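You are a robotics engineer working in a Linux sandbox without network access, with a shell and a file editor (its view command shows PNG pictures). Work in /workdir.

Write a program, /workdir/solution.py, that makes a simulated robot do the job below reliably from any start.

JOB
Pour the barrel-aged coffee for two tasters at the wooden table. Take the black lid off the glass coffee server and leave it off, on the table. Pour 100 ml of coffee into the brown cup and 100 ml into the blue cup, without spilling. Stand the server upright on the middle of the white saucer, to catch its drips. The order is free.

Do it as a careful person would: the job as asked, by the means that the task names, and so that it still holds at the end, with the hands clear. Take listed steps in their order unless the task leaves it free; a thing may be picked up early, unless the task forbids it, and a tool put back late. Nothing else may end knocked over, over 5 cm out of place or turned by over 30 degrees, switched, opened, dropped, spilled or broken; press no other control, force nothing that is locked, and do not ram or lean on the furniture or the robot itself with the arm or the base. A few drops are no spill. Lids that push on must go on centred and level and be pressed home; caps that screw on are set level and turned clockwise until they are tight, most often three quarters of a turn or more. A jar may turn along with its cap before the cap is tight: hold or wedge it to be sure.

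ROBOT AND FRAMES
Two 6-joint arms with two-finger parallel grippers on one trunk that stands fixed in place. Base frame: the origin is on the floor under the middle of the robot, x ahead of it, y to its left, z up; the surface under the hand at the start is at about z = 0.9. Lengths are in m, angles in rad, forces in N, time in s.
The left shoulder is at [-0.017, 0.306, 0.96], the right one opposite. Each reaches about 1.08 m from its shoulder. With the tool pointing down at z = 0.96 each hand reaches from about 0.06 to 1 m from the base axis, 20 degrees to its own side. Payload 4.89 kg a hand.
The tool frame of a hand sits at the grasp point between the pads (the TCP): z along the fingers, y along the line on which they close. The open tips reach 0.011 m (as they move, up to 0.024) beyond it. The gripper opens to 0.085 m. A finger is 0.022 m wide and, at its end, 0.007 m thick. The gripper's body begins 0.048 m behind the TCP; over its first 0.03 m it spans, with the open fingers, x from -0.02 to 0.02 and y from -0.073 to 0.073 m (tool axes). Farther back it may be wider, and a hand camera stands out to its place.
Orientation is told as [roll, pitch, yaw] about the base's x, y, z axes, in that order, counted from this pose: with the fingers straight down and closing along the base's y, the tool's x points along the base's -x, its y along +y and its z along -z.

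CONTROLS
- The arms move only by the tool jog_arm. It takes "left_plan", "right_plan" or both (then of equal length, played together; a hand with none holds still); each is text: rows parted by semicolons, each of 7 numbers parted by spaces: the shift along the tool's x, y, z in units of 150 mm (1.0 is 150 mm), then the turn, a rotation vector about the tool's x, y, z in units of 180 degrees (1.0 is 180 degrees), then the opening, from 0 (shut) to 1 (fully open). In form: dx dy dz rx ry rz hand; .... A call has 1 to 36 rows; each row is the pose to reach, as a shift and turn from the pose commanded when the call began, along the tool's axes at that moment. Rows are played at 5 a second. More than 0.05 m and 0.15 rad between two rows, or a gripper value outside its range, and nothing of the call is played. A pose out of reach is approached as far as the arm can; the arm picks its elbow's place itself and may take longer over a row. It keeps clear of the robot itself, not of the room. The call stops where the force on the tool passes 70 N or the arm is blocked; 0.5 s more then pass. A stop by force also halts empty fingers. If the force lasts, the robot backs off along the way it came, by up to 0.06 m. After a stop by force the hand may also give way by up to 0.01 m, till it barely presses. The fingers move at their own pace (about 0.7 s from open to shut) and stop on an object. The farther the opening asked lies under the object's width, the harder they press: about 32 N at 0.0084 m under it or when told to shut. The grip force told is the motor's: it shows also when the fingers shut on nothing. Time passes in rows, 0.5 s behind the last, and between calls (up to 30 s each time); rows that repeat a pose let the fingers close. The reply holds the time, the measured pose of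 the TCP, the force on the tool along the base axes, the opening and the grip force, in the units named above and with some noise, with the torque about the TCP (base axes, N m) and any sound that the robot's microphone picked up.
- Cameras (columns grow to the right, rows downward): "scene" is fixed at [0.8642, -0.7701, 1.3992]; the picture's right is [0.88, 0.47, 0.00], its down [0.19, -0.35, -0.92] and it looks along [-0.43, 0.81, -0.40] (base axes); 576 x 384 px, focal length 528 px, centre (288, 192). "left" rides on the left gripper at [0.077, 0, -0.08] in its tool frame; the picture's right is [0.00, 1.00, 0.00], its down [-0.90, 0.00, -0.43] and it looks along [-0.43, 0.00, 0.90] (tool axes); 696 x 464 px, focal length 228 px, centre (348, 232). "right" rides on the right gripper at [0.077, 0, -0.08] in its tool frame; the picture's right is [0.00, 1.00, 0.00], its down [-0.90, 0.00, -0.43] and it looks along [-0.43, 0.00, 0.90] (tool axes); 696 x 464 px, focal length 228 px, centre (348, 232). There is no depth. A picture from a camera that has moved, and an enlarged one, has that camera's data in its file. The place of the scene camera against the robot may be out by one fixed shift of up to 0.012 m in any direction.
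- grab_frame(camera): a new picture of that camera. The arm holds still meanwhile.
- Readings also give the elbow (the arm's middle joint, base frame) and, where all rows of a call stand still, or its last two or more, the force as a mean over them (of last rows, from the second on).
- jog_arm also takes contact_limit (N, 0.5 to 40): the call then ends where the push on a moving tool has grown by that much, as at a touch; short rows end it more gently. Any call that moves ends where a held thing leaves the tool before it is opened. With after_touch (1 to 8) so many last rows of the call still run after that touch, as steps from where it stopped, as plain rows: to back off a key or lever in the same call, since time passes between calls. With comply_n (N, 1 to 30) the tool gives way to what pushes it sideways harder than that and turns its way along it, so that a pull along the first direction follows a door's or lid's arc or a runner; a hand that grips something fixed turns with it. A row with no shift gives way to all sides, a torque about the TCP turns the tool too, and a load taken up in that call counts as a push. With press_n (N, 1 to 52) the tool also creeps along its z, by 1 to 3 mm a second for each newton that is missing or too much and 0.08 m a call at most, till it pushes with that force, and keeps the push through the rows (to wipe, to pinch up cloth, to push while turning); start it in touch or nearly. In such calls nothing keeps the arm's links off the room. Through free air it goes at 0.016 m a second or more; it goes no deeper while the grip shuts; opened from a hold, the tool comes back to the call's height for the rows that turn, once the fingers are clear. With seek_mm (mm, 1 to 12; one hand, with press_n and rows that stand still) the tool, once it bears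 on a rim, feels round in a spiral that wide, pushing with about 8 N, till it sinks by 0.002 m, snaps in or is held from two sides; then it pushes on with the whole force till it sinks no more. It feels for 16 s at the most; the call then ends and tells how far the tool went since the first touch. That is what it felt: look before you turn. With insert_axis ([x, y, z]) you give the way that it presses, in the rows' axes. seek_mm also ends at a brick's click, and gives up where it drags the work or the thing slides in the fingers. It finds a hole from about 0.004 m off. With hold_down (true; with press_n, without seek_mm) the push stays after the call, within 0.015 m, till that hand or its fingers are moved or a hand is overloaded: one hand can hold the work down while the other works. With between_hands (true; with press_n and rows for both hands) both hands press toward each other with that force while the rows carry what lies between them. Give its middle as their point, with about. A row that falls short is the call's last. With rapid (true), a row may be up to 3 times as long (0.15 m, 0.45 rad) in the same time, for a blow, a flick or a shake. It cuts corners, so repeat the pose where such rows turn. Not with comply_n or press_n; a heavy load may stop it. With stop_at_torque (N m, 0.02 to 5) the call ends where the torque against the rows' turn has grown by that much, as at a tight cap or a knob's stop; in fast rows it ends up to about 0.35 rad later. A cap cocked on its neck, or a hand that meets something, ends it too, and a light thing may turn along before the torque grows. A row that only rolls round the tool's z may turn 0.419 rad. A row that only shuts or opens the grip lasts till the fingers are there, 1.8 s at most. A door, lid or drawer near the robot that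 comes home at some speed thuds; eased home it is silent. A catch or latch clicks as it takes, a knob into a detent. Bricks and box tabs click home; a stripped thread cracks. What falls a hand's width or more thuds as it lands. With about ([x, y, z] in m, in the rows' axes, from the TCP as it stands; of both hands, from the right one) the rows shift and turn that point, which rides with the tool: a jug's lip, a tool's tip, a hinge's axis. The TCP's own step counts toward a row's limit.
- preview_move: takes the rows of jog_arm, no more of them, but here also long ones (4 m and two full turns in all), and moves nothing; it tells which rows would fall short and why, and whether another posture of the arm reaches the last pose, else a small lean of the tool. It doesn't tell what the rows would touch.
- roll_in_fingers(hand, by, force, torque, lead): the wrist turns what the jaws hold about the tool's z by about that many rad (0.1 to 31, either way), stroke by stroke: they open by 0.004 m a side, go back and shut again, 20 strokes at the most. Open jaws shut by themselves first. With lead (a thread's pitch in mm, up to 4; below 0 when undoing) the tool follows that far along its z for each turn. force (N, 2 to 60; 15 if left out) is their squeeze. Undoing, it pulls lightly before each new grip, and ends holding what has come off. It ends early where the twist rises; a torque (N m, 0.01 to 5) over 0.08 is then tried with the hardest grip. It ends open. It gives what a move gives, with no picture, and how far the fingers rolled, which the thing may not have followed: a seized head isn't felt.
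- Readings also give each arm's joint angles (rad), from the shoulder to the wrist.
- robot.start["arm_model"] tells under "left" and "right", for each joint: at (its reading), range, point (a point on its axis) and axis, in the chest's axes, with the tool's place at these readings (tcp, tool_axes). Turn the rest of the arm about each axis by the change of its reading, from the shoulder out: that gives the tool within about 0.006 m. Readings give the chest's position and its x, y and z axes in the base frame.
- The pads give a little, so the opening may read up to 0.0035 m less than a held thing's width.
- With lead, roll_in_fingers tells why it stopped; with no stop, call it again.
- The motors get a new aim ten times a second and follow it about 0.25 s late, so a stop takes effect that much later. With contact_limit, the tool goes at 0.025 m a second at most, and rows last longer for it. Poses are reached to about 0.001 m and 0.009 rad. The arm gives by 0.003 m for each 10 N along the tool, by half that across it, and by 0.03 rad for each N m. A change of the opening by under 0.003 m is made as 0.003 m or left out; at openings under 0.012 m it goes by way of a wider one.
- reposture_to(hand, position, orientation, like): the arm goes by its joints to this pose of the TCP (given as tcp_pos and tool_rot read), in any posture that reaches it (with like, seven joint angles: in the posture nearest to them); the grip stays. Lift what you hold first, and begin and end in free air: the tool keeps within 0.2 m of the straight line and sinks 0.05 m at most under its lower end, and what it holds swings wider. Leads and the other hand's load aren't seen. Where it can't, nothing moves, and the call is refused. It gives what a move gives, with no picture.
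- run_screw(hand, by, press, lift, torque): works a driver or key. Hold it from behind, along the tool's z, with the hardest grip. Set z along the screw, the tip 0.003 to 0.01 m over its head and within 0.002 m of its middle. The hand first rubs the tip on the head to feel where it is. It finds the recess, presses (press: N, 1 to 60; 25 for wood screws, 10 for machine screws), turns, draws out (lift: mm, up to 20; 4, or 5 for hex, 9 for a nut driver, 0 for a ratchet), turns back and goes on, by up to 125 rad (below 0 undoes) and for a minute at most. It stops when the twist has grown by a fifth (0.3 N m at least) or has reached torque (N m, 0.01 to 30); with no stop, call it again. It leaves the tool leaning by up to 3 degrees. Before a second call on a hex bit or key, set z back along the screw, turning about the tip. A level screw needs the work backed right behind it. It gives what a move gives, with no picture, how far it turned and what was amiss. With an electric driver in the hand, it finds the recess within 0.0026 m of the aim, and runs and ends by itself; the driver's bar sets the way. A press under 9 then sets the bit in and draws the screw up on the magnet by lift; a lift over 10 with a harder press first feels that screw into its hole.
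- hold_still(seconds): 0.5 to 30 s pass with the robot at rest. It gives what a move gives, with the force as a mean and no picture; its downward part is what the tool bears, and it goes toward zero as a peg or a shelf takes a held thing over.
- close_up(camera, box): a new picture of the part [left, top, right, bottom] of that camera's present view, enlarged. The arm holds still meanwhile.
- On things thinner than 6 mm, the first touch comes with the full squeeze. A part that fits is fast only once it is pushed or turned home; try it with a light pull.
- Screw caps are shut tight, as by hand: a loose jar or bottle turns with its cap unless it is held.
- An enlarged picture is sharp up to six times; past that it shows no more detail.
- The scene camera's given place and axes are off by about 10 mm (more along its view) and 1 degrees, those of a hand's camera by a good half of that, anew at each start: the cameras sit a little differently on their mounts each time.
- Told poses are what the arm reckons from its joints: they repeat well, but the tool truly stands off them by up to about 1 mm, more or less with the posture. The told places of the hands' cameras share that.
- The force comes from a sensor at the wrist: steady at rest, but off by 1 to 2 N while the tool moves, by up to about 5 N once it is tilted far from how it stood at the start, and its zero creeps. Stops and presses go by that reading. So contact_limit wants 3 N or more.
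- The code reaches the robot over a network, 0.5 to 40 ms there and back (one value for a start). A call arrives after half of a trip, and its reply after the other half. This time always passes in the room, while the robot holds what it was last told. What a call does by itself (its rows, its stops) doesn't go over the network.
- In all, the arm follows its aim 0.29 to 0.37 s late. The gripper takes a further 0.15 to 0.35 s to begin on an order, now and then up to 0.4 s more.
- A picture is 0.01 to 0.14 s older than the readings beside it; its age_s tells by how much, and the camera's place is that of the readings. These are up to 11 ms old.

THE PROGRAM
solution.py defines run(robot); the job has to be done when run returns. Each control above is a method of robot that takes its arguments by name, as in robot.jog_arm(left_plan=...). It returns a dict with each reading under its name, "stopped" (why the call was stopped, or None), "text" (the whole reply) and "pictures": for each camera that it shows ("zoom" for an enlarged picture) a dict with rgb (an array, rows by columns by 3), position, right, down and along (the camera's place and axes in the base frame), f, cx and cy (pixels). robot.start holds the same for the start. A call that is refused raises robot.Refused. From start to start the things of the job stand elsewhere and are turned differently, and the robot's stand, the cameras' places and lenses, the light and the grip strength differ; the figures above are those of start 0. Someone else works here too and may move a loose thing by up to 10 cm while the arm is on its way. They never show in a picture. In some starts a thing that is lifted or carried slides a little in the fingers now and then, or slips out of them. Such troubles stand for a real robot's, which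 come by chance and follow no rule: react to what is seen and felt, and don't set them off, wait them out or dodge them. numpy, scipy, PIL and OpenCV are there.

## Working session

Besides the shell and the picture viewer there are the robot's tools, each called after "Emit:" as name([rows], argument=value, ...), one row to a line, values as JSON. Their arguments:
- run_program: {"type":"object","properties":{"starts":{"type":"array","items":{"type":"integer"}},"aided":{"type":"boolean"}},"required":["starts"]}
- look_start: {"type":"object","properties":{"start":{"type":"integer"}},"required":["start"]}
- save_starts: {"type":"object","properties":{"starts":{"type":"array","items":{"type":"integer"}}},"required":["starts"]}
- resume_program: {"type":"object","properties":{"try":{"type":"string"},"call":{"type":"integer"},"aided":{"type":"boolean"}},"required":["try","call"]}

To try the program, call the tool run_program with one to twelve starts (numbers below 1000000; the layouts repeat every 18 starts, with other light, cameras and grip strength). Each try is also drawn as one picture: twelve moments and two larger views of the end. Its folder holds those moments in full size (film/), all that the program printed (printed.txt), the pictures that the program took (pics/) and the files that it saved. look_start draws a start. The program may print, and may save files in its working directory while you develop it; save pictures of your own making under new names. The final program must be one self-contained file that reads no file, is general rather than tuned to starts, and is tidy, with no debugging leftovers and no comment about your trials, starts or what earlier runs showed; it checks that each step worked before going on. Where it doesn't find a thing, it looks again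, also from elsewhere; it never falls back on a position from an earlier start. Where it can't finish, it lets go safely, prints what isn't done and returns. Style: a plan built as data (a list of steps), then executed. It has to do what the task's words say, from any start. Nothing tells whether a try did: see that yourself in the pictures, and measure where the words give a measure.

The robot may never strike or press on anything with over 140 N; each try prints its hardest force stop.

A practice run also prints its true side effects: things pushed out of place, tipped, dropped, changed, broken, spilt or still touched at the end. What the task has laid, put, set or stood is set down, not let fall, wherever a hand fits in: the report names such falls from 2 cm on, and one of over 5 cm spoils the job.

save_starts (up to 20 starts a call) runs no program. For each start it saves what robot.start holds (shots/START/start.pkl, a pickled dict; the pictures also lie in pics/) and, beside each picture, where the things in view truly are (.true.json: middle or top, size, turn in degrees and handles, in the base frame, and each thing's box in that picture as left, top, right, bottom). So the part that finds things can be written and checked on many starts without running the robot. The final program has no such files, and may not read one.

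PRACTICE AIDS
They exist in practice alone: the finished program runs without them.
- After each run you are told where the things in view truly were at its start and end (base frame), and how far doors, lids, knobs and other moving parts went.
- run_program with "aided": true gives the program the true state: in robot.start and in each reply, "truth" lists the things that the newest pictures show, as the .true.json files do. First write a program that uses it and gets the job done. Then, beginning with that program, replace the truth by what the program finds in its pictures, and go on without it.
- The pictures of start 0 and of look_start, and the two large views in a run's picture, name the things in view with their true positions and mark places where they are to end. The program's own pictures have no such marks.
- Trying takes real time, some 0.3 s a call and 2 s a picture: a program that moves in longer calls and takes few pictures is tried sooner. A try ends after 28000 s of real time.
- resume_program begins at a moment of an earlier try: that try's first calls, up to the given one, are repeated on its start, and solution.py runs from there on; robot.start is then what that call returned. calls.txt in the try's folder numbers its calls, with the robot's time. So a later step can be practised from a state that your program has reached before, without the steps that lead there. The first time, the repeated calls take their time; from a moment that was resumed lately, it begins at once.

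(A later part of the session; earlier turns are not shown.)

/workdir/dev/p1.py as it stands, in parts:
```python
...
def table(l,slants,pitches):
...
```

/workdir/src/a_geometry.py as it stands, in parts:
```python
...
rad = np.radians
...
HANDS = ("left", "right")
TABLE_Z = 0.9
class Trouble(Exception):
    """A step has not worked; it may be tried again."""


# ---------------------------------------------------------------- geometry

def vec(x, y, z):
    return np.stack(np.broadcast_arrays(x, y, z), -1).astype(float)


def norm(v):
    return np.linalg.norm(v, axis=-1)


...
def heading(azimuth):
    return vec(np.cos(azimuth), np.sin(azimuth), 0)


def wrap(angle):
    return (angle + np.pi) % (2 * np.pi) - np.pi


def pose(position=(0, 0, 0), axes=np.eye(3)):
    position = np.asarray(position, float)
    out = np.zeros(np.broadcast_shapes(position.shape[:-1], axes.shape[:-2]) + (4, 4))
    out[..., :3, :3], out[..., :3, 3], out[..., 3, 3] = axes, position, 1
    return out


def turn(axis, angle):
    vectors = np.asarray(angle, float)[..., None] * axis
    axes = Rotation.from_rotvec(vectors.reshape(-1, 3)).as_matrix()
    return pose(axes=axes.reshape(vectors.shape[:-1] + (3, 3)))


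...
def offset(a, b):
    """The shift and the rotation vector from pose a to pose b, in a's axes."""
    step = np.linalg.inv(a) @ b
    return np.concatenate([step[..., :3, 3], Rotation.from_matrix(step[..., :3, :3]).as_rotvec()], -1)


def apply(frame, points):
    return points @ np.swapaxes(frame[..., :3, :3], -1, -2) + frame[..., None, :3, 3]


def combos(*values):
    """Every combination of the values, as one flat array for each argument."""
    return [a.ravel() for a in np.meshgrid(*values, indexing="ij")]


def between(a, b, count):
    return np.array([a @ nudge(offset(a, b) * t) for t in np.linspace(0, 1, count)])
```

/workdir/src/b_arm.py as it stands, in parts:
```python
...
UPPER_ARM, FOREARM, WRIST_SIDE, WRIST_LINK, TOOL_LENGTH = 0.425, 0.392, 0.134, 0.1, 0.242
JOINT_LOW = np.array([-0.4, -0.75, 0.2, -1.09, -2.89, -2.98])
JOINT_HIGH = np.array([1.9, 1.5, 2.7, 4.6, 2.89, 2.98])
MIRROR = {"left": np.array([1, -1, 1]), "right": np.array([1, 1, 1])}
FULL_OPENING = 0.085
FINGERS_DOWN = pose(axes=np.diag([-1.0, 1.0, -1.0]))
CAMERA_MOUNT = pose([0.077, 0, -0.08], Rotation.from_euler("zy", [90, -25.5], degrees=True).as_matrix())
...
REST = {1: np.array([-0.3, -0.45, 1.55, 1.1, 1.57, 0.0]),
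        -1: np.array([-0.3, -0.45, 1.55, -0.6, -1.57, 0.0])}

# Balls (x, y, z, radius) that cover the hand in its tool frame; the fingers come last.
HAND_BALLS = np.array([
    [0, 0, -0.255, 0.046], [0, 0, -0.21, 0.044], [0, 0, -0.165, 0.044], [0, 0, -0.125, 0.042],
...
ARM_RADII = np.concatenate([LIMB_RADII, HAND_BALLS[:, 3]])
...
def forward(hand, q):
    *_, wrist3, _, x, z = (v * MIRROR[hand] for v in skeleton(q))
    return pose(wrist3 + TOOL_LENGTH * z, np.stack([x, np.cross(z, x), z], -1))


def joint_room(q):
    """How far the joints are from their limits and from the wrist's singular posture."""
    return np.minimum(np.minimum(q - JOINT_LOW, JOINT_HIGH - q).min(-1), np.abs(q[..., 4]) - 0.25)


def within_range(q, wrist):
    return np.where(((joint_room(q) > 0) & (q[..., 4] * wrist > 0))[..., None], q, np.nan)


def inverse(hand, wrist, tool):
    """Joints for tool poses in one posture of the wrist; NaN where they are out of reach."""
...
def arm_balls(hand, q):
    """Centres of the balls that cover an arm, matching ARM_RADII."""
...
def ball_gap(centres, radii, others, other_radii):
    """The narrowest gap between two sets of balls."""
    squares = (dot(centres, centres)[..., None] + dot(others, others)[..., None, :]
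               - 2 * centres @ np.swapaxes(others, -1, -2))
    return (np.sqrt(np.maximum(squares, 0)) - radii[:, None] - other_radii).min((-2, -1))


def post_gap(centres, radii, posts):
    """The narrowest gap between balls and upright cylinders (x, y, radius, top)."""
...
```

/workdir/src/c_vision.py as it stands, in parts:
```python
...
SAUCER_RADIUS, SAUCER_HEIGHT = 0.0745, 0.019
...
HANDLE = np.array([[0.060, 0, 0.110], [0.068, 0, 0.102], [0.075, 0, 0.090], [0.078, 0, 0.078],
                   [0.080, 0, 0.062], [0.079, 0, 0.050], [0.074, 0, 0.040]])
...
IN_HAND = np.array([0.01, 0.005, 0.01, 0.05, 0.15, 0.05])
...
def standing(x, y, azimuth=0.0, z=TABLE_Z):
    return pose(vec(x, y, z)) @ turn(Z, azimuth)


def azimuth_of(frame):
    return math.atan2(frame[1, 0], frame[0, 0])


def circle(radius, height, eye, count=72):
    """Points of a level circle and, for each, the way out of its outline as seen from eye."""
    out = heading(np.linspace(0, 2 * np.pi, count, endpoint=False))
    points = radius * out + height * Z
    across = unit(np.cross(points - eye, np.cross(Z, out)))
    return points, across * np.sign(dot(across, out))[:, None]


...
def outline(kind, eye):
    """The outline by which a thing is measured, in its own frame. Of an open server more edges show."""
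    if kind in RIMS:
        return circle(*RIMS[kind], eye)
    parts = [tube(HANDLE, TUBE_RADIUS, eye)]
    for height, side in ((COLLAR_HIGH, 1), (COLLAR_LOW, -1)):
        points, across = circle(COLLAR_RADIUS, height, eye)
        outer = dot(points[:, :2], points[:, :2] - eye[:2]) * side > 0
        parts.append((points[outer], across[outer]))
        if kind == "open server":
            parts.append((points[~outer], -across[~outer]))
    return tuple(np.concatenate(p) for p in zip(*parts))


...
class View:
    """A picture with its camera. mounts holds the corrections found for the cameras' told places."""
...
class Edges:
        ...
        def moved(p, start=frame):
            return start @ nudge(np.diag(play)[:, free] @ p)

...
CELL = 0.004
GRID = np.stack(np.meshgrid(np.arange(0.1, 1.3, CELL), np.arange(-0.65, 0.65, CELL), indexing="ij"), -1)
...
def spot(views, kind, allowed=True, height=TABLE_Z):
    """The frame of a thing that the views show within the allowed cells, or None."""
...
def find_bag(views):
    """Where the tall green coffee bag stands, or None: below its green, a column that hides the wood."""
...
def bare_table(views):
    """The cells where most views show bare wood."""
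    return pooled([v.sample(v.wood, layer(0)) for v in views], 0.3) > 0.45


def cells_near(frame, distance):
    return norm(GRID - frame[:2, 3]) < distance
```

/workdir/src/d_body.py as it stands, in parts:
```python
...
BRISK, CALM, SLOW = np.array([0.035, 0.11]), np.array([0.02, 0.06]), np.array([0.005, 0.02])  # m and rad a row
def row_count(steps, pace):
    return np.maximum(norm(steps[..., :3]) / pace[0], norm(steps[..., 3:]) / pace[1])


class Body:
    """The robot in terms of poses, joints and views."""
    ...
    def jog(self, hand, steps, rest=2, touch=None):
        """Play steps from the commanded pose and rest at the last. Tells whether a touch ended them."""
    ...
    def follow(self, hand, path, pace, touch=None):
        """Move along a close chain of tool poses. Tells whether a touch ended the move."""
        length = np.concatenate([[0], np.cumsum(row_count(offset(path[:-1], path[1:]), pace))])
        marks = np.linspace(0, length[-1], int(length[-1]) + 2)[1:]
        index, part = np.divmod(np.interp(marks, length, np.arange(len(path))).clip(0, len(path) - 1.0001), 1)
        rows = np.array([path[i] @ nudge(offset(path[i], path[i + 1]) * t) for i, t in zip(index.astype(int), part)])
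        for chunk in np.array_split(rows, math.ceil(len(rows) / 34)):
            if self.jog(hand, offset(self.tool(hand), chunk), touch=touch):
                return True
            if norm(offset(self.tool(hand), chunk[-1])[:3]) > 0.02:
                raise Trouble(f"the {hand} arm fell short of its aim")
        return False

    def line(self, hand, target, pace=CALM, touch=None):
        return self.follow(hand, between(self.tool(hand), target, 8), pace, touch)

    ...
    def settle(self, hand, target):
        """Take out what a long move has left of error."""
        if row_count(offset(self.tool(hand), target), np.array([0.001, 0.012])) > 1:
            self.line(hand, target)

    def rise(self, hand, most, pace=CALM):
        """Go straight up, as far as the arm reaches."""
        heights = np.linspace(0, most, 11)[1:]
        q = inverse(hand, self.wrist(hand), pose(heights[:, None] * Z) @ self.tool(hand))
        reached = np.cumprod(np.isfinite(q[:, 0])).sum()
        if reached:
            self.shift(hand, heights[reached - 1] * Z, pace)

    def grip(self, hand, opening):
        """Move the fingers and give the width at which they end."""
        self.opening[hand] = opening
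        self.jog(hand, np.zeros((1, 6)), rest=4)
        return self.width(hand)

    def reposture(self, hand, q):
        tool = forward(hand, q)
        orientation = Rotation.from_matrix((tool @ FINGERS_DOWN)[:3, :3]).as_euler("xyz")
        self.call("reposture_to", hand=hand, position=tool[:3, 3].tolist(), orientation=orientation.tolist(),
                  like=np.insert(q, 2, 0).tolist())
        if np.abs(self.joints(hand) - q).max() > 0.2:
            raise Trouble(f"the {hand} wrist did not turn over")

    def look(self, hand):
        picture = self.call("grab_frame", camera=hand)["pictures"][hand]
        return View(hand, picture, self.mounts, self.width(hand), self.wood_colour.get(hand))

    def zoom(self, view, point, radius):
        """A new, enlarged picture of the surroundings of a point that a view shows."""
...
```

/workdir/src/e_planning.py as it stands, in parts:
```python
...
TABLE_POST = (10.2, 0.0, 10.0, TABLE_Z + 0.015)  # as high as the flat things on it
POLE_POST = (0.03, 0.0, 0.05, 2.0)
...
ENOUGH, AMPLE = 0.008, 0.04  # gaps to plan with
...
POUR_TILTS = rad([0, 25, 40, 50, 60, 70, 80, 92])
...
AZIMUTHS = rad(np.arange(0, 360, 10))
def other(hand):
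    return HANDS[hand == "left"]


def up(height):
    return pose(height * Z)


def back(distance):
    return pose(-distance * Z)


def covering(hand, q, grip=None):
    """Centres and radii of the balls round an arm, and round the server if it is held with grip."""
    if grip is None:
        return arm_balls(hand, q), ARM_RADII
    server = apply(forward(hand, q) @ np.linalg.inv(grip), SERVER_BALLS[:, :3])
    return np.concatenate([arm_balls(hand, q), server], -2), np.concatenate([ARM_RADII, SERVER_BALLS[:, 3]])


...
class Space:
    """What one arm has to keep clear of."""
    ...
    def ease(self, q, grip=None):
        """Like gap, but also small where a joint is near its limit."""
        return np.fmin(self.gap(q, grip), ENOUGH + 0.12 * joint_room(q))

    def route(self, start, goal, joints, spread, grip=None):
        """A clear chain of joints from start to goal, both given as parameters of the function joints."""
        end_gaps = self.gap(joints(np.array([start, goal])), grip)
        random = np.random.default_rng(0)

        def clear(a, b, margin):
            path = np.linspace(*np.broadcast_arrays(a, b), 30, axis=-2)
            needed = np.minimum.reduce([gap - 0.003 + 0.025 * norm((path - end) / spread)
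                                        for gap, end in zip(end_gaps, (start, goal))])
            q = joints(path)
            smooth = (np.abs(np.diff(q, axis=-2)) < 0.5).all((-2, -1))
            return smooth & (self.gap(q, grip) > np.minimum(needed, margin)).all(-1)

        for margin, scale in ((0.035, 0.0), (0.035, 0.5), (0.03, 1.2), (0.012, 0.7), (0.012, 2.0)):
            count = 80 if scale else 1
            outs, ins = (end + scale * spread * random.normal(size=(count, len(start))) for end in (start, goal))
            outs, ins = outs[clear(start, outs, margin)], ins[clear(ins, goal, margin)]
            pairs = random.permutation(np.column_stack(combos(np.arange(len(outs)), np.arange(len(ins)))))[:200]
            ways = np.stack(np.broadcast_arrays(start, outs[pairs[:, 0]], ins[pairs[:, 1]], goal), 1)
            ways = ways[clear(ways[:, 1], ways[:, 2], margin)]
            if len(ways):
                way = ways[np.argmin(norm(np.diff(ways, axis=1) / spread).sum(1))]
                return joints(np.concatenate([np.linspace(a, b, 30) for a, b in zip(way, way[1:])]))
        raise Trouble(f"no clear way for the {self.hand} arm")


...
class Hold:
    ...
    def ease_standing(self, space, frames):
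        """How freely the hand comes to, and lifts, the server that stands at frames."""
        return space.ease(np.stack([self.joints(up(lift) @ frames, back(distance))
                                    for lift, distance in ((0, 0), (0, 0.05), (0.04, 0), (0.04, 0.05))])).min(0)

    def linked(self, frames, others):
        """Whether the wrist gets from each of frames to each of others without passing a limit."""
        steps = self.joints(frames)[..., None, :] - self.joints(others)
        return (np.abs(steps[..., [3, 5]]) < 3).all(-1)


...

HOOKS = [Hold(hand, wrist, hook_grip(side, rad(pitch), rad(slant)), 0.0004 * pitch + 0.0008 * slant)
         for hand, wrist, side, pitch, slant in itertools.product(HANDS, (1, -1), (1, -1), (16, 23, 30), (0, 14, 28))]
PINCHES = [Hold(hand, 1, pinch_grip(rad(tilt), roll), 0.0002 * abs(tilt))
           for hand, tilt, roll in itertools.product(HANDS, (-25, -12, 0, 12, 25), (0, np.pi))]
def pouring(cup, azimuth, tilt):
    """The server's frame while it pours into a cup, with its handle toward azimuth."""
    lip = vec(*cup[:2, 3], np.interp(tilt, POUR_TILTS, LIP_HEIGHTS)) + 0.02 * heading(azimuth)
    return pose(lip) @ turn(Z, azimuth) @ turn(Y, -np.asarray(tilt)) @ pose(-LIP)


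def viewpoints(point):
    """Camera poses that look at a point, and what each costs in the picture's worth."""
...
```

```bash
cd /workdir && python3 - <<'EOF'
s=open('src/b_arm.py').read()
s=s.replace('np.array([-0.4, -0.75, 0.2, -1.09, -2.89, -2.98])','np.array([-0.5, -0.85, 0.1, -1.13, -2.93, -3.03])')
s=s.replace('np.array([1.9, 1.5, 2.7, 4.6, 2.89, 2.98])','np.array([2.0, 1.6, 2.8, 4.7, 2.93, 3.03])')
s=s.replace('''-0.6, -1.57, 0.0])}
''','''-0.6, -1.57, 0.0])}
CROSSING = {wrist: np.array([-0.3, -0.45, 1.55, 0.3, 0.35 * wrist, 0.0]) for wrist in REST}
JOINT_SPREAD = np.array([0.3, 0.3, 0.35, 0.5, 0.5, 0.7])
''')
open('src/b_arm.py','w').write(s)
s=open('src/e_planning.py').read()
s=s.replace('ENOUGH + 0.12 * joint_room(q))','ENOUGH + 0.12 * (joint_room(q) - 0.1))')
open('src/e_planning.py','w').write(s)
EOF
cat > src/f_job.py <<'EOF'
# ---------------------------------------------------------------- the work

PORTION = 100  # ml
ON_SAUCER = TABLE_Z + 0.009
HOOK_OPENING, PINCH_OPENING, KNOB_OPENING = 0.019, 0.03, 0.064
LID_PLATE, LID_PLATE_DOWN = TABLE_Z + 0.118, TABLE_Z + 0.012  # its height on the server, and on the table
# Poses of the right hand from which the table is looked over: x, y, z, yaw and lean in degrees.
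SURVEY = [(0.45, -0.2, 1.33, 0, 0), (0.62, -0.28, 1.26, 90, 0), (0.7, -0.1, 1.25, 160, 0),
          (0.76, -0.12, 1.27, 0, 12), (0.62, 0.02, 1.25, -90, 0)]


def apart(a, b):
    return norm(a[..., :2, 3] - b[..., :2, 3])


class Scene:
    """What is known of the table, and the moves that keep clear of it."""

    def __init__(self, robot):
        self.body = Body(robot)
        self.cups = []
        self.server = self.saucer = self.lid = self.bag = self.bare = None
        self.hold = None
        self.surveys = 0

    def server_posts(self):
        handle = apply(self.server, HANDLE[[1, 4]])[:, :2]
        return [(*self.server[:2, 3], 0.063, TABLE_Z + 0.055), (*self.server[:2, 3], 0.05, TABLE_Z + 0.128),
                (*handle[0], 0.012, TABLE_Z + 0.117), (*handle[1], 0.006, TABLE_Z + 0.09)]

    def posts(self, without=()):
        """Upright cylinders (x, y, radius, top) round the things; without may name the server and cups."""
        posts = [TABLE_POST, POLE_POST]
        if self.bag is not None:
            posts.append((*self.bag, 0.068, TABLE_Z + 0.188))
        for index, cup in enumerate(self.cups):
            if index not in without:
                posts += [(*cup[:2, 3], 0.05, TABLE_Z + 0.06), (*cup[:2, 3], 0.074, TABLE_Z + 0.05)]
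        for frame, radius in ((self.saucer, SAUCER_RADIUS), (self.lid, 0.04)):
            if frame is not None:
                posts.append((*frame[:2, 3], radius, TABLE_Z + 0.021))
        if self.server is not None and self.hold is None and "server" not in without:
            posts += self.server_posts()
        return np.array(posts)

    def space(self, hand, without=(), others=None):
        """The room for one arm; others are the joints that the other arm takes, if not its present ones."""
        q = np.reshape(self.body.joints(other(hand)) if others is None else others, (-1, 6))
        holds = self.hold is not None and self.hold.hand != hand
        centres, radii = covering(other(hand), q, self.hold.grip if holds else None)
        spread = max(self.body.opening[hand] - PINCH_OPENING, 0) * 0.6
        return Space(hand, self.posts(without), centres.reshape(-1, 3), np.tile(radii, len(q)), spread)

    def work_space(self, hand, *without):
        """The room for a hand at the server, with the other arm at rest."""
        rest = arm_balls(other(hand), REST[self.body.wrist(other(hand))])
        return Space(hand, self.posts(("server", *without)), rest, ARM_RADII)

    def room(self, without=("server",)):
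        """For each cell, how far the bare table reaches round it."""
        bare = self.bare.copy()
        for x, y, radius, _ in self.posts(without)[1:]:
            bare &= norm(GRID - (x, y)) > radius
        return ndimage.distance_transform_edt(bare) * CELL

    def travel(self, hand, goal, space=None):
        """Take an empty hand to a set of joints."""
        wrist = 1 if goal[4] > 0 else -1
        if wrist != self.body.wrist(hand):
            self.travel(hand, CROSSING[-wrist])
            self.body.reposture(hand, CROSSING[wrist])
        start = np.clip(self.body.joints(hand), JOINT_LOW + 0.01, JOINT_HIGH - 0.01)
        if np.abs(start - goal).max() > 0.02:
            lowest = min(*forward(hand, np.array([start, goal]))[:, 2, 3], TABLE_Z + 0.25) - 0.02

            def joints(q):
                return within_range(np.where(forward(hand, q)[..., 2, 3:] > lowest, q, np.nan), wrist)

            way = (space or self.space(hand)).route(start, goal, joints, JOINT_SPREAD)
            self.body.follow(hand, forward(hand, way), BRISK)

    def park(self, hand):
        """Take an empty hand up and out of the way."""
        height = self.body.tool(hand)[2, 3]
        if height < TABLE_Z + 0.2:
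            self.body.rise(hand, TABLE_Z + 0.25 - height, BRISK)
        self.travel(hand, REST[self.body.wrist(hand)])

    def survey(self):
        """Look over the table with both hands, set their cameras right and find the things."""
        body, views = self.body, []
        shift = 0.04 * heading(2.1 * self.surveys) * (self.surveys > 0)
        self.surveys += 1
        for hand in sorted(HANDS, key=lambda h: -body.tool(h)[2, 3]):
            self.park(hand)
        for hand in HANDS:
            body.opening[hand] = FULL_OPENING
            for x, y, z, yaw, lean in SURVEY:
                tool = (pose((vec(x, y, z) + shift) * MIRROR[hand]) @ turn(Y, -rad(lean))
                        @ turn(Z, rad(yaw) * MIRROR[hand][1]) @ FINGERS_DOWN)
                q = inverse(hand, 1, tool)
                if np.isfinite(q).all():
                    self.travel(hand, q)
                    views.append(body.look(hand))
            body.wood_colour[hand] = np.median([v.wood_colour for v in views if v.camera == hand], 0)
            self.park(hand)
        self.identify(views)

    def identify(self, views):
        if self.server is None:
            calibrate(views, [(kind, standing(*xy)) for kind, count in (("cup", 2), ("saucer", 1))
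                              for xy, score in search(views, kind, count, 0.008) if score > 0.4], self.body.mounts)
        server = spot(views, "server")
        if server is None:
            raise Trouble("the server is not to be seen")
        cups = []
        for _ in range(2):
            cups.append(spot(views, "cup", ~np.any([cells_near(f, 0.08) for f in [server, *cups]], 0)))
            if cups[-1] is None:
                raise Trouble("a cup is not to be seen")
        if self.cups and apart(np.array(cups), np.array(self.cups)).sum() \
                > apart(np.array(cups[::-1]), np.array(self.cups)).sum():
            cups.reverse()
        if self.saucer is not None and apart(server, self.saucer) < 0.04:
            server = fit_outline(views, "server", up(ON_SAUCER - TABLE_Z) @ server)[0]
        else:
            self.saucer = spot(views, "saucer")
            if self.saucer is None:
                raise Trouble("the saucer is not to be seen")
        self.server, self.cups, self.bag, self.bare = server, cups, find_bag(views), bare_table(views)
        for x, y, radius, _ in self.server_posts():
            self.bare |= norm(GRID - (x, y)) < radius + 0.014

    def watch(self, hand, point, others=None, tried=()):
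        """Take an empty hand to where its camera sees a point, away from the tried places, and look."""
        self.body.opening[hand] = FULL_OPENING
        space = self.space(hand, others=others)
        cameras, cost = viewpoints(point)
        q = inverse(hand, self.body.wrist(hand), cameras @ np.linalg.inv(CAMERA_MOUNT))
        ease = space.ease(q)
        q, eyes, cost, ease = (a[ease > 0.025] for a in (q, cameras[:, :3, 3], cost, ease))
        sight, width = np.linspace(eyes, point, 12, axis=1)[:, :-1], np.full(11, 0.025)
        tall = space.posts[(space.posts[:, 3] > TABLE_Z + 0.1) & (norm(space.posts[:, :2] - point[:2]) > 0.09)]
        sight_gap = np.minimum(ball_gap(sight, width, space.centres, space.radii), post_gap(sight, width, tall))
        merit = np.minimum(ease, 0.05) + 2 * np.minimum(sight_gap, 0.01) - cost \
            - 0.002 * norm(q - self.body.joints(hand)) - sum(0.1 * (norm(eyes - eye) < 0.15) for eye in tried)
        for best in np.argsort(-merit)[:3]:
            try:
                self.travel(hand, q[best], self.space(hand))
            except NoWay:
                continue
            return self.body.look(hand)
        raise Trouble(f"the {hand} hand finds no place to look from")

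    def find_again(self, hand, kind, frame, others=None, allowed=True):
        """Look at a thing, if need be from several sides. Gives its frame and the last view."""
        views = []
        for _ in range(3):
            point = frame[:3, 3] + (0.01 if kind == "saucer" else 0.05) * Z
            views.append(self.watch(hand, point, others, [v.eye for v in views]))
            found, share = fit_outline(views[-1:], kind, frame)
            if share < 0.45:
                found = spot(views, kind, cells_near(frame, 0.16) & allowed, frame[2, 3])
            if found is not None:
                return found, views[-1]
        raise Trouble(f"the {kind} is not to be seen")

    def check_server(self, hand, kind, reaches=(0.012, 0.005, 0.002)):
        """Measure the standing server from where the hand is."""
        frame, share = fit_outline([self.body.look(hand)], kind, self.server, reaches)
        if share < 0.25 or apart(frame, self.server) > 0.015:
            raise Trouble("the server is not where it was")
        self.server = frame


class Job(Scene):
    """The steps of the job."""

    def __init__(self, robot):
        super().__init__(robot)
        self.poured = {}
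        self.dry_tilt = rad(42)

    # ------------------------------------------------------------ the lid

    def lid_ways(self, hand, server):
        """Tool poses that take the lid by its knob, and what each is worth, for the server at each frame."""
        lean, azimuth, roll = combos(rad([0, 8, 16]), AZIMUTHS[::2], (0, np.pi))
        tips = pose(vec(server[..., None, 0, 3], server[..., None, 1, 3], LID_PLATE + 0.011 * np.sin(lean)))
        tools = tips @ turn(Z, azimuth) @ turn(Y, lean) @ FINGERS_DOWN @ turn(Z, roll) @ back(0.0175)
        ease = self.work_space(hand).ease(inverse(hand, 1, np.stack([tools, up(0.05) @ tools]))).min(0)
        return tools, np.where(ease > ENOUGH, np.minimum(ease, AMPLE) - 0.06 * lean + 1, -1)

    def lid_spots(self, hand, tool):
        """Shifts that take the lid from the server to bare spots, the best first."""
        room = self.room(without=())[::3, ::3]
        shifts = vec(*np.moveaxis(GRID[::3, ::3] - self.server[:2, 3], -1, 0), 0)
        near = (room > 0.055) & (norm(shifts) > 0.125) & (norm(shifts) < 0.35)
        shifts, room = shifts[near], room[near]
        tools = pose(shifts[:, None] * np.linspace(0, 1, 6)[:, None] + 0.03 * Z) @ tool
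        ease = np.minimum(self.work_space(hand).ease(inverse(hand, 1, tools)).min(1),
                          self.space(hand).ease(inverse(hand, 1, up(LID_PLATE_DOWN - LID_PLATE + 0.03)
                                                        @ pose(shifts) @ tool)) + 0.015)
        merit = np.minimum(ease, 0.03) + 0.4 * np.minimum(room, 0.1) - 0.1 * norm(shifts)
        return shifts[[i for i in np.argsort(-merit) if ease[i] > ENOUGH]]

    def take_lid_off(self):
        body = self.body
        if self.lid is not None:
            return
        if max(self.lid_ways(hand, self.server)[1].max() for hand in HANDS) < 0:
            self.slide_server(lambda frames: np.max([self.lid_ways(h, frames)[1].max(-1) for h in HANDS], 0))
        options = [(worth - 0.003 * norm(inverse(hand, 1, tool) - REST[1]), hand, tool) for hand in HANDS
                   for tool, worth in zip(*self.lid_ways(hand, self.server)) if worth > 0]
        options = [o[1:] for o in sorted(options, key=lambda o: -o[0])[:12]]
        hand, tool = next((o for o in options if len(self.lid_spots(*o))), (None, None))
        if hand is None:
            raise Trouble("there is no way to take the lid off")
        axis = self.server[:3, 3]
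        body.opening[hand] = KNOB_OPENING
        self.travel(hand, inverse(hand, 1, up(0.05) @ tool))
        self.check_server(hand, "server")
        tool = pose(self.server[:3, 3] - axis) @ tool
        body.line(hand, up(0.012) @ tool)
        body.settle(hand, up(0.012) @ tool)
        touched = body.line(hand, up(-0.008) @ tool, SLOW, touch=4)
        if not touched or abs(body.tool(hand)[2, 3] - tool[2, 3]) > 0.006:
            raise Trouble("the lid was not felt on the server")
        body.shift(hand, 0.004 * Z)
        if not 0.04 < body.grip(hand, 0) < 0.05:
            body.grip(hand, KNOB_OPENING)
            raise Trouble("the knob is not between the fingers")
        self.lay_lid_down(hand, body.tool(hand))

    def lay_lid_down(self, hand, taken):
        body = self.body
        shift = self.lid_spots(hand, taken)[0]
        laid = up(LID_PLATE_DOWN - LID_PLATE) @ pose(shift) @ taken
        body.follow(hand, np.array([up(0.03) @ taken, up(0.03) @ pose(shift) @ taken, up(0.02) @ laid]), CALM)
        body.line(hand, up(-0.01) @ laid, SLOW, touch=4)
        body.grip(hand, KNOB_OPENING)
        body.rise(hand, 0.12)
        lid = pose(shift) @ self.server
        (xy, score), = search([body.look(hand)], "lid", allowed=cells_near(lid, 0.03))
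        if score < 0.3:
            raise Trouble("the lid is not seen on the table")
        self.lid = standing(*xy)

    # ------------------------------------------------------------ holding the server

    def goals(self):
        """Where the server has yet to go: the cups that wait, then the saucer."""
        return [index for index in range(2) if index not in self.poured] + ["saucer"]

    def prospects(self, hold, goal):
        """For each azimuth, the upright server's frame at a goal and how freely a hold works there."""
        if goal == "saucer":
            frames = standing(*self.saucer[:2, 3], AZIMUTHS, ON_SAUCER)
            return frames, hold.ease_standing(self.work_space(hold.hand), frames)
        frames = pouring(self.cups[goal], AZIMUTHS[:, None], POUR_TILTS)
        q = hold.joints(frames)
        smooth = (np.abs(np.diff(q, axis=1)) < 0.9).all((1, 2))
        return frames[:, 0], np.where(smooth, self.work_space(hold.hand, goal).ease(q, hold.grip).min(1), -1)

    def hook_worth(self, frames):
        """For each hook and each frame of the standing server: the goals it would serve, plus its ease."""
        worth = np.full((len(HOOKS), len(frames)), -1.0)
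        for row, hold in zip(worth, HOOKS):
            taking = hold.ease_standing(self.work_space(hold.hand), frames)
            if taking.max() > ENOUGH:
                eases = np.array([np.where(hold.linked(frames, there), ease, -1).max(-1)
                                  for there, ease in (self.prospects(hold, goal) for goal in self.goals())])
                served = eases > ENOUGH
                served[-1] = served.all(0)
                tightest = np.minimum(taking, np.where(served, eases, AMPLE).min(0)).clip(max=AMPLE)
                row[:] = np.where(taking > ENOUGH, served.sum(0) + 0.1 + tightest - hold.cost, -1)
        return worth

    def reach_handle(self, hold, opening, kind):
        """Bring the fingers round the handle and shut them."""
        body, hand = self.body, hold.hand
        self.park(other(hand))
        body.opening[hand] = opening
        above = hold.joints(up(np.array([[0.07], [0.04], [0.0]])) @ self.server, back(0.05))
        self.travel(hand, above[np.argmax(np.isfinite(above[:, 0]))])
        self.check_server(hand, kind)
        body.line(hand, self.server @ hold.grip @ back(0.045))
        self.check_server(hand, kind, (0.006, 0.003, 0.0015))
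        tool = self.server @ hold.grip
        body.line(hand, tool @ back(0.04))
        body.settle(hand, tool @ back(0.04))
        try:
            if body.line(hand, tool, SLOW, touch=6) and norm(offset(body.tool(hand), tool)[:3]) > 0.004:
                raise Trouble("a finger met the handle")
            if not 0.007 < body.grip(hand, 0) < 0.0145:
                raise Trouble("the handle is not between the fingers")
        except Trouble:
            self.let_go(hand, opening)
            raise

    def let_go(self, hand, opening):
        self.body.grip(hand, opening)
        self.hold = None
        self.body.line(hand, self.body.tool(hand) @ back(0.05), SLOW * 2)

    def held_server(self):
        return self.body.tool(self.hold.hand) @ np.linalg.inv(self.hold.grip)

    def check_hold(self):
        """Measure how the server sits in the hand."""
        hand = self.hold.hand
        frame, share = fit_outline([self.body.look(hand)], "open server", self.held_server(),
                                   (0.012, 0.005, 0.002), IN_HAND)
        if share < 0.25:
            raise Trouble("the server is not seen in the hand")
        self.hold = replace(self.hold, grip=np.linalg.inv(frame) @ self.body.tool(hand))

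    def pick_up_server(self):
        worth = self.hook_worth(self.server[None])[:, 0]
        if worth.max() < 0:
            self.slide_server(lambda frames: self.hook_worth(frames).max(0))
            worth = self.hook_worth(self.server[None])[:, 0]
        if worth.max() < 0:
            raise Trouble("no hand gets at the handle")
        hold = HOOKS[np.argmax(worth)]
        self.reach_handle(hold, HOOK_OPENING, "open server")
        self.hold = hold
        self.body.shift(hold.hand, 0.015 * Z, SLOW)
        self.body.rise(hold.hand, 0.085)
        self.check_hold()

    def stands(self, least_room):
        """Frames for the server on bare spots of the table."""
        spots = GRID[::10, ::10][self.room()[::10, ::10] > least_room]
        return standing(spots[:, :1], spots[:, 1:], AZIMUTHS[::2]).reshape(-1, 4, 4)

    def slide_server(self, worth_of):
        """Slide and turn the standing server by its handle to where worth_of is highest."""
        start = np.array([*self.server[:2, 3], azimuth_of(self.server)])
        ends = self.stands(0.075)
        ends = ends[apart(ends, self.server) < 0.25]
        moves = np.column_stack([ends[:, :2, 3] - start[:2], wrap(np.arctan2(ends[:, 1, 0], ends[:, 0, 0]) - start[2])])
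        paths = start + moves[:, None] * np.linspace(0, 1, 12)[:, None]
        room = ndimage.map_coordinates(self.room(), np.moveaxis((paths[..., :2] - GRID[0, 0]) / CELL, -1, 0), order=1)
        paths = standing(*np.moveaxis(paths[room.min(1) > np.minimum(room[:, 0] - 0.002, 0.07)], -1, 0))
        eases = np.array([np.minimum(space.ease(hold.joints(paths)).min(1),
                                     space.ease(hold.joints(paths[:, [0, -1]], back(0.05))).min(1))
                          * hold.linked(self.server, paths[:, -1]) - hold.cost
                          for hold, space in ((h, self.work_space(h.hand)) for h in PINCHES)])
        usable = np.flatnonzero(eases.max(0) > ENOUGH / 2)
        usable = usable[::len(usable) // 250 + 1]
        if not len(usable):
            raise Trouble("the server is out of reach")
        effort = row_count(offset(self.server, paths[usable, -1]), np.array([0.1, 1.0]))
        best = usable[np.argmax(worth_of(paths[usable, -1]) + eases.max(0)[usable].clip(max=0.02) - 0.008 * effort)]
        hold = PINCHES[np.argmax(eases[:, best])]
        self.reach_handle(hold, PINCH_OPENING, "server")
        try:
            self.body.follow(hold.hand, up(0.001) @ paths[best, 1:] @ hold.grip, SLOW * 2)
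        finally:
            self.server = upright(self.body.tool(hold.hand) @ np.linalg.inv(hold.grip), TABLE_Z)
            self.let_go(hold.hand, PINCH_OPENING)
        self.check_server(hold.hand, "server")
        self.park(hold.hand)

    def carry(self, frame):
        """Carry the server, upright, to a frame."""
        hold, now = self.hold, self.held_server()
        self.park(other(hold.hand))
        start = np.array([*now[:3, 3], azimuth_of(now)])
        swing = wrap(azimuth_of(frame) - start[3])
        lowest = min(start[2], frame[2, 3]) - 0.001

        def joints(p):
            x, y, z, azimuth = np.moveaxis(p, -1, 0)
            return np.where(p[..., 2:3] > lowest, hold.joints(standing(x, y, azimuth, z)), np.nan)

        for swing in (swing, swing - 2 * np.pi * np.sign(swing)):
            try:
                way = self.space(hold.hand).route(start, np.array([*frame[:3, 3], start[3] + swing]), joints,
                                                  np.array([0.1, 0.1, 0.08, 0.4]), hold.grip)
            except NoWay:
                continue
            self.body.follow(hold.hand, forward(hold.hand, way), CALM)
            return
        raise NoWay("no clear way for the server")

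    def hovering(self, frame):
        """The frame raised as far as the hold reaches with ease."""
        frames = up(np.array([[0.09], [0.065], [0.04]])) @ frame
        ease = self.work_space(self.hold.hand).ease(self.hold.joints(frames))
        return frames[np.argmax(np.minimum(ease, 0.02))]

    def set_down(self, frame):
        """Lower the server till it stands at frame, and take the hand away."""
        body, hand = self.body, self.hold.hand
        self.check_hold()
        tool = frame @ self.hold.grip
        body.line(hand, up(0.012) @ tool)
        body.settle(hand, up(0.012) @ tool)
        touched = body.line(hand, up(-0.01) @ tool, SLOW / 2, touch=5)
        if not touched or abs(body.tool(hand)[2, 3] - tool[2, 3]) > 0.008:
            body.rise(hand, 0.06)
            raise Trouble("the server did not come to stand where it should")
        self.server = frame
        self.let_go(hand, HOOK_OPENING)
        self.check_server(hand, "open server")

    def stand_aside(self, worth_of):
        """Stand the held server on the bare spot where worth_of is highest."""
        hold, now = self.hold, self.held_server()
        frames = self.stands(0.085)
        frames = frames[(hold.ease_standing(self.work_space(hold.hand), frames) > 0.015) & hold.linked(now, frames)]
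        frames = frames[::len(frames) // 250 + 1]
        for frame in frames[np.argsort(0.03 * apart(frames, now) - worth_of(frames))[:6]]:
            try:
                self.carry(self.hovering(frame))
            except NoWay:
                continue
            self.set_down(frame)
            self.park(hold.hand)
            return
        raise Trouble("there is no spot to stand the server on")

    def bring_server(self):
        """Carry the server over a next goal, with a new grip if that is needed. Gives the goal and the frame."""
        for _ in range(3):
            if self.hold is None:
                self.pick_up_server()
            hold, now, options = self.hold, self.held_server(), []
            for goal in self.goals()[:-1] or ["saucer"]:
                frames, ease = self.prospects(hold, goal)
                merit = np.minimum(ease, 0.05) - 0.004 * norm(hold.joints(frames) - self.body.joints(hold.hand))
                options += [(merit[i], goal, frames[i]) for i in np.flatnonzero(ease > ENOUGH / 2)
                            if hold.linked(now, frames[i:i + 1])[0]]
            for _, goal, frame in sorted(options, key=lambda option: -option[0])[:5]:
                try:
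                    self.carry(self.hovering(frame) if goal == "saucer" else frame)
                except NoWay:
                    continue
                return goal, frame
            self.stand_aside(lambda frames: self.hook_worth(frames).max(0))
        raise Trouble("no grip brings the server to where it has to go")

    # ------------------------------------------------------------ pouring and the saucer

    def pour(self):
        """Pour a portion into one of the cups that wait, while the other hand watches the level."""
        index, frame = self.bring_server()
        body, hand, azimuth = self.body, self.hold.hand, azimuth_of(frame)
        self.check_hold()
        planned = self.cups[index]
        busy = self.hold.joints(pouring(planned, azimuth, POUR_TILTS[::2]))
        cup, view = self.find_again(other(hand), "cup", planned, busy[np.isfinite(busy[:, 0])],
                                    ~cells_near(self.cups[1 - index], 0.06))
        self.cups[index] = cup
        if apart(cup, planned) > 0.012:
            raise Trouble("the cup has been moved")

        def tools(start, end, count=20):
            return pouring(cup, azimuth, np.linspace(start, end, count)) @ self.hold.grip

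        def measure():
            return coffee_in(body.zoom(view, cup[:3, 3] + 0.05 * Z, 0.06), cup)

        volume, tilt = measure(), self.dry_tilt
        try:
            body.follow(hand, tools(0, tilt), CALM * 0.7)
            while volume < PORTION - 2:
                if tilt > POUR_TILTS[-1] + 0.1:
                    raise Trouble("the server gives no more")
                flow = np.interp(tilt, rad([50, 65, 80, 90]), [17, 12.5, 8, 5])  # ml for a degree, at most
                step = rad(np.clip(0.85 * (PORTION - volume) / flow, 0.15, 3.5))
                path = tools(tilt, tilt + step, 2 + int(step / 0.015))
                tilt += step
                body.jog(hand, offset(path[0], path[1:]), rest=10)
                volume = measure()
                if volume < 5:
                    self.dry_tilt = tilt - step
        finally:
            body.follow(hand, tools(tilt, 0), CALM)
        self.dry_tilt = tilt - rad(5)
        volume = measure()
        if volume < PORTION - 5:
            raise Trouble(f"the cup holds only {volume:.0f} ml")
        self.poured[index] = volume
        print(f"A cup holds {volume:.0f} ml.")

    def stand_on_saucer(self):
        _, frame = self.bring_server()
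        hand, planned = self.hold.hand, self.saucer
        self.saucer, _ = self.find_again(other(hand), "saucer", planned,
                                         self.hold.joints(np.array([frame, self.hovering(frame)])))
        if apart(self.saucer, planned) > 0.012:
            raise Trouble("the saucer has been moved")
        self.set_down(standing(*self.saucer[:2, 3], azimuth_of(frame), ON_SAUCER))
        if apart(self.server, self.saucer) > 0.01:
            raise Trouble("the server stands off the saucer's middle")

    def clear_hands(self):
        if self.hold is not None:
            self.stand_aside(lambda frames: np.zeros(len(frames)))
        for hand in sorted(HANDS, key=lambda h: -self.body.tool(h)[2, 3]):
            self.park(hand)

    def regroup(self):
        """After trouble: unless the server is safely in a hand, look at everything anew."""
        if self.hold is not None and self.body.width(self.hold.hand) < 0.005:
            self.let_go(self.hold.hand, HOOK_OPENING)
        if self.hold is None:
            self.survey()


EOF
cat > src/g_plan.py <<'EOF'
# ---------------------------------------------------------------- the plan

PLAN = [
    ("find the server, the cups and the saucer", Job.regroup),
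    ("take the lid off and lay it on the table", Job.take_lid_off),
    ("pour 100 ml into one cup", Job.pour),
    ("pour 100 ml into the other cup", Job.pour),
    ("stand the server on the middle of the saucer", Job.stand_on_saucer),
    ("take the hands clear", Job.clear_hands),
]
TRIES = 5


def attempt(job, name, step):
    """Do a step, after trouble again from a fresh look. Tells whether it has worked."""
    for count in range(TRIES):
        try:
            if count and step is not Job.regroup:
                job.regroup()
            step(job)
            return True
        except Trouble as trouble:
            print(f"Could not {name}: {trouble}.")
    return False


def run(robot):
    job = Job(robot)
    for number, (name, step) in enumerate(PLAN):
        if not attempt(job, name, step):
            attempt(job, "let go safely", Job.clear_hands)
            print("Not done: " + "; ".join(name for name, _ in PLAN[number:]) + ".")
            return
    print("Done.")
EOF
python3 - <<'EOF'
s=open('/workdir/src/a_geometry.py').read()
s=s.replace('''it may be tried again."""
''','''it may be tried again."""


class NoWay(Trouble):
    """No clear way was found; nothing has moved."""
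''')
open('/workdir/src/a_geometry.py','w').write(s.rstrip()+'\n\n\n')
s=open('/workdir/src/e_planning.py').read()
s=s.replace('raise Trouble(f"no clear way','raise NoWay(f"no clear way')
open('/workdir/src/e_planning.py','w').write(s)
s=open('/workdir/src/c_vision.py').read()
s=s.replace('''def circle(''','''def upright(frame, z):
    return standing(*frame[:2, 3], azimuth_of(frame), z)


def circle(''')
open('/workdir/src/c_vision.py','w').write(s)
s=open('/workdir/src/d_body.py').read()
s=s.replace('''        """Move along a close chain of tool poses. Tells whether a touch ended the move."""
''','''        """Move through a chain of tool poses. Tells whether a touch ended the move."""
        path = np.concatenate([self.tool(hand)[None], path])
''').replace("between(self.tool(hand), target, 8), pace","between(self.tool(hand), target, 8)[1:], pace")
open('/workdir/src/d_body.py','w').write(s)
EOF
cat > dev/debug.py <<'EOF'


# ================= DEBUG (dev only) =================
import pickle as _pk, time as _tm
from PIL import Image as _Im
np.set_printoptions(precision=3, suppress=True, linewidth=200)
_LOG = open('log.txt', 'w'); _S = {'n': 0, 'calls': 0, 'truth': None}
def _log(*a): print('[%d %.0fs]' % (_S['calls'], _S.get('t', 0)), *a, file=_LOG, flush=True)
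_call = Body.call
def _call2(self, control, **k):
    _S['calls'] += 1
    r = _call(self, control, **k); _S['t'] = r.get('time', _S.get('t', 0))
    if r.get('truth') is not None and control in ('grab_frame', 'close_up'): _S['truth'] = r['truth']
    if r.get('stopped'): _log('STOP', r['stopped'][:100], {h: (r.get(h + '_tcp_pos'), r.get(h + '_contact_force'), r.get(h + '_gripper_width')) for h in HANDS if h + '_plan' in k})
    if r.get('heard'): _log('HEARD', r['heard'])
    if control in ('grab_frame', 'close_up'):
        _S['pic'] = r['pictures']['zoom' if control == 'close_up' else k['camera']]
    return r
Body.call = _call2
_vi = View.__init__
def _vi2(self, *a, **k): _vi(self, *a, **k); self.no = _S['calls']; self.pic = a[1]; self.truth = _S['truth']
View.__init__ = _vi2
def _dump(tag, view, **k):
    _pk.dump(dict(camera=view.camera, pic=view.pic, mounts=dict(view.mounts), opening=view.opening, wood=view.wood_colour, truth=view.truth, **k), open('v%03d_%s.pkl' % (view.no, tag), 'wb'))
def _desc(f): return '%.4f %.4f %.4f az %.1f tilt %.1f' % (*f[:3, 3], np.degrees(azimuth_of(f)), np.degrees(np.arccos(min(1, f[2, 2]))))
def _tr(view, kind):
    out = []
    for t in view.truth or []:
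        if t['name'].endswith(kind.split()[-1]):
            a = rad(t.get('yaw') or 0); c = np.array(t['centre'][:2]) + {'cup': 0.013, 'saucer': 0}.get(kind, 0.0113) * heading(a)[:2]
            out.append('T(%.4f %.4f %.4f az %.0f tilt %s)' % (*c, t.get('foot_top_z', [0])[0], np.degrees(wrap(a + np.pi)), t.get('tilt')))
    return ' '.join(out)
_fo = fit_outline
def fit_outline(views, kind, frame, *a, **k):
    f, share = _fo(views, kind, frame, *a, **k)
    if not _S.get('quiet'):
        _log('fit', kind, len(views), _desc(f), 'share %.2f' % share, 'moved', offset(frame, f)[:3] * 1000, np.degrees(offset(frame, f)[3:]).round(1), _tr(views[-1], kind))
        if len(views) == 1: _dump(kind.replace(' ', ''), views[0], kind=kind, before=frame, after=f)
    return f, share
_cal = calibrate
def calibrate(views, things, mounts):
    _S['quiet'] = True; _cal(views, things, mounts); _S['quiet'] = False
    _log('mounts', len(things), {h: m * 1000 for h, m in mounts.items()})
_ci = coffee_in
def coffee_in(view, cup):
    _S['quiet'] = True; _dump('level', view, cup=cup, tilt=_S.get('tilt'))
    try: v = _ci(view, cup)
    finally: _S['quiet'] = False
    j = _S['job']; _log('ml %.1f' % v, 'tilt %.2f' % np.degrees(np.arccos(min(1, j.held_server()[2, 2]))) if j.hold else '', [t.get('tilt') for t in view.truth or [] if t['name'] == 'coffee server'], 'w', j.hold and j.body.width(j.hold.hand))
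    return v
def _wrap(cls, name):
    f = getattr(cls, name)
    def g(self, *a, **k):
        _S['job'] = self; t = _tm.process_time()
        _log('>', name, *[(x.hand, x.wrist, HOOKS_ID.get(id(x))) if isinstance(x, Hold) else _desc(x) if getattr(x, 'shape', 0) == (4, 4) else x for x in a if not callable(x) and not isinstance(x, list) and getattr(x, 'shape', (4, 4)) == (4, 4)])
        if name == 'identify':
            _pk.dump([(v.camera, v.pic, v.truth, v.opening) for v in a[0]], open('survey%d.pkl' % self.surveys, 'wb'))
        try: return f(self, *a, **k)
        except Trouble as e: _log('! %s: %s' % (name, e)); raise
    setattr(cls, name, g)
HOOKS_ID = {id(h): n for h, n in zip(HOOKS, [p[2:] for p in itertools.product(HANDS, (1, -1), (1, -1), *HOOK_ANGLES)])}
for _n in 'identify watch find_again'.split(): _wrap(Scene, _n)
for _n in 'lay_lid_down reach_handle let_go pick_up_server slide_server carry set_down stand_aside'.split(): _wrap(Job, _n)
_grip = Body.grip
def _grip2(self, hand, opening):
    w = _grip(self, hand, opening); _log('grip', hand, opening, '->', w, self.readings[hand + '_tcp_pos'], self.readings[hand + '_contact_force']); return w
Body.grip = _grip2
_search = search
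def search(views, kind, *a, **k):
    r = _search(views, kind, *a, **k); _log('search', kind, [(xy.round(3).tolist(), round(float(s), 2)) for xy, s in r])
    if len(views) == 1: _dump('search' + kind, views[0], kind=kind)
    return r
EOF
python3 - <<'EOF'
s=open('/workdir/src/e_planning.py').read()
s=s.replace('''HOOKS = [Hold''','''HOOK_ANGLES = (16, 23, 30), (0, 14, 28)  # pitches and slants in degrees
HOOKS = [Hold''').replace("(1, -1), (1, -1), (16, 23, 30), (0, 14, 28))]","(1, -1), (1, -1), *HOOK_ANGLES)]")
open('/workdir/src/e_planning.py','w').write(s)
EOF
cat > build.sh <<'EOF'
#!/bin/bash
cd /workdir
if [ "$1" = "d" ]; then cat src/*.py dev/debug.py ${2:+dev/$2} > solution.py; else cat src/*.py > solution.py; fi
python3 -c "import ast;ast.parse(open('solution.py').read())" && wc -l solution.py
EOF
chmod +x build.sh; ./build.sh d
```

```text
1403 solution.py
```

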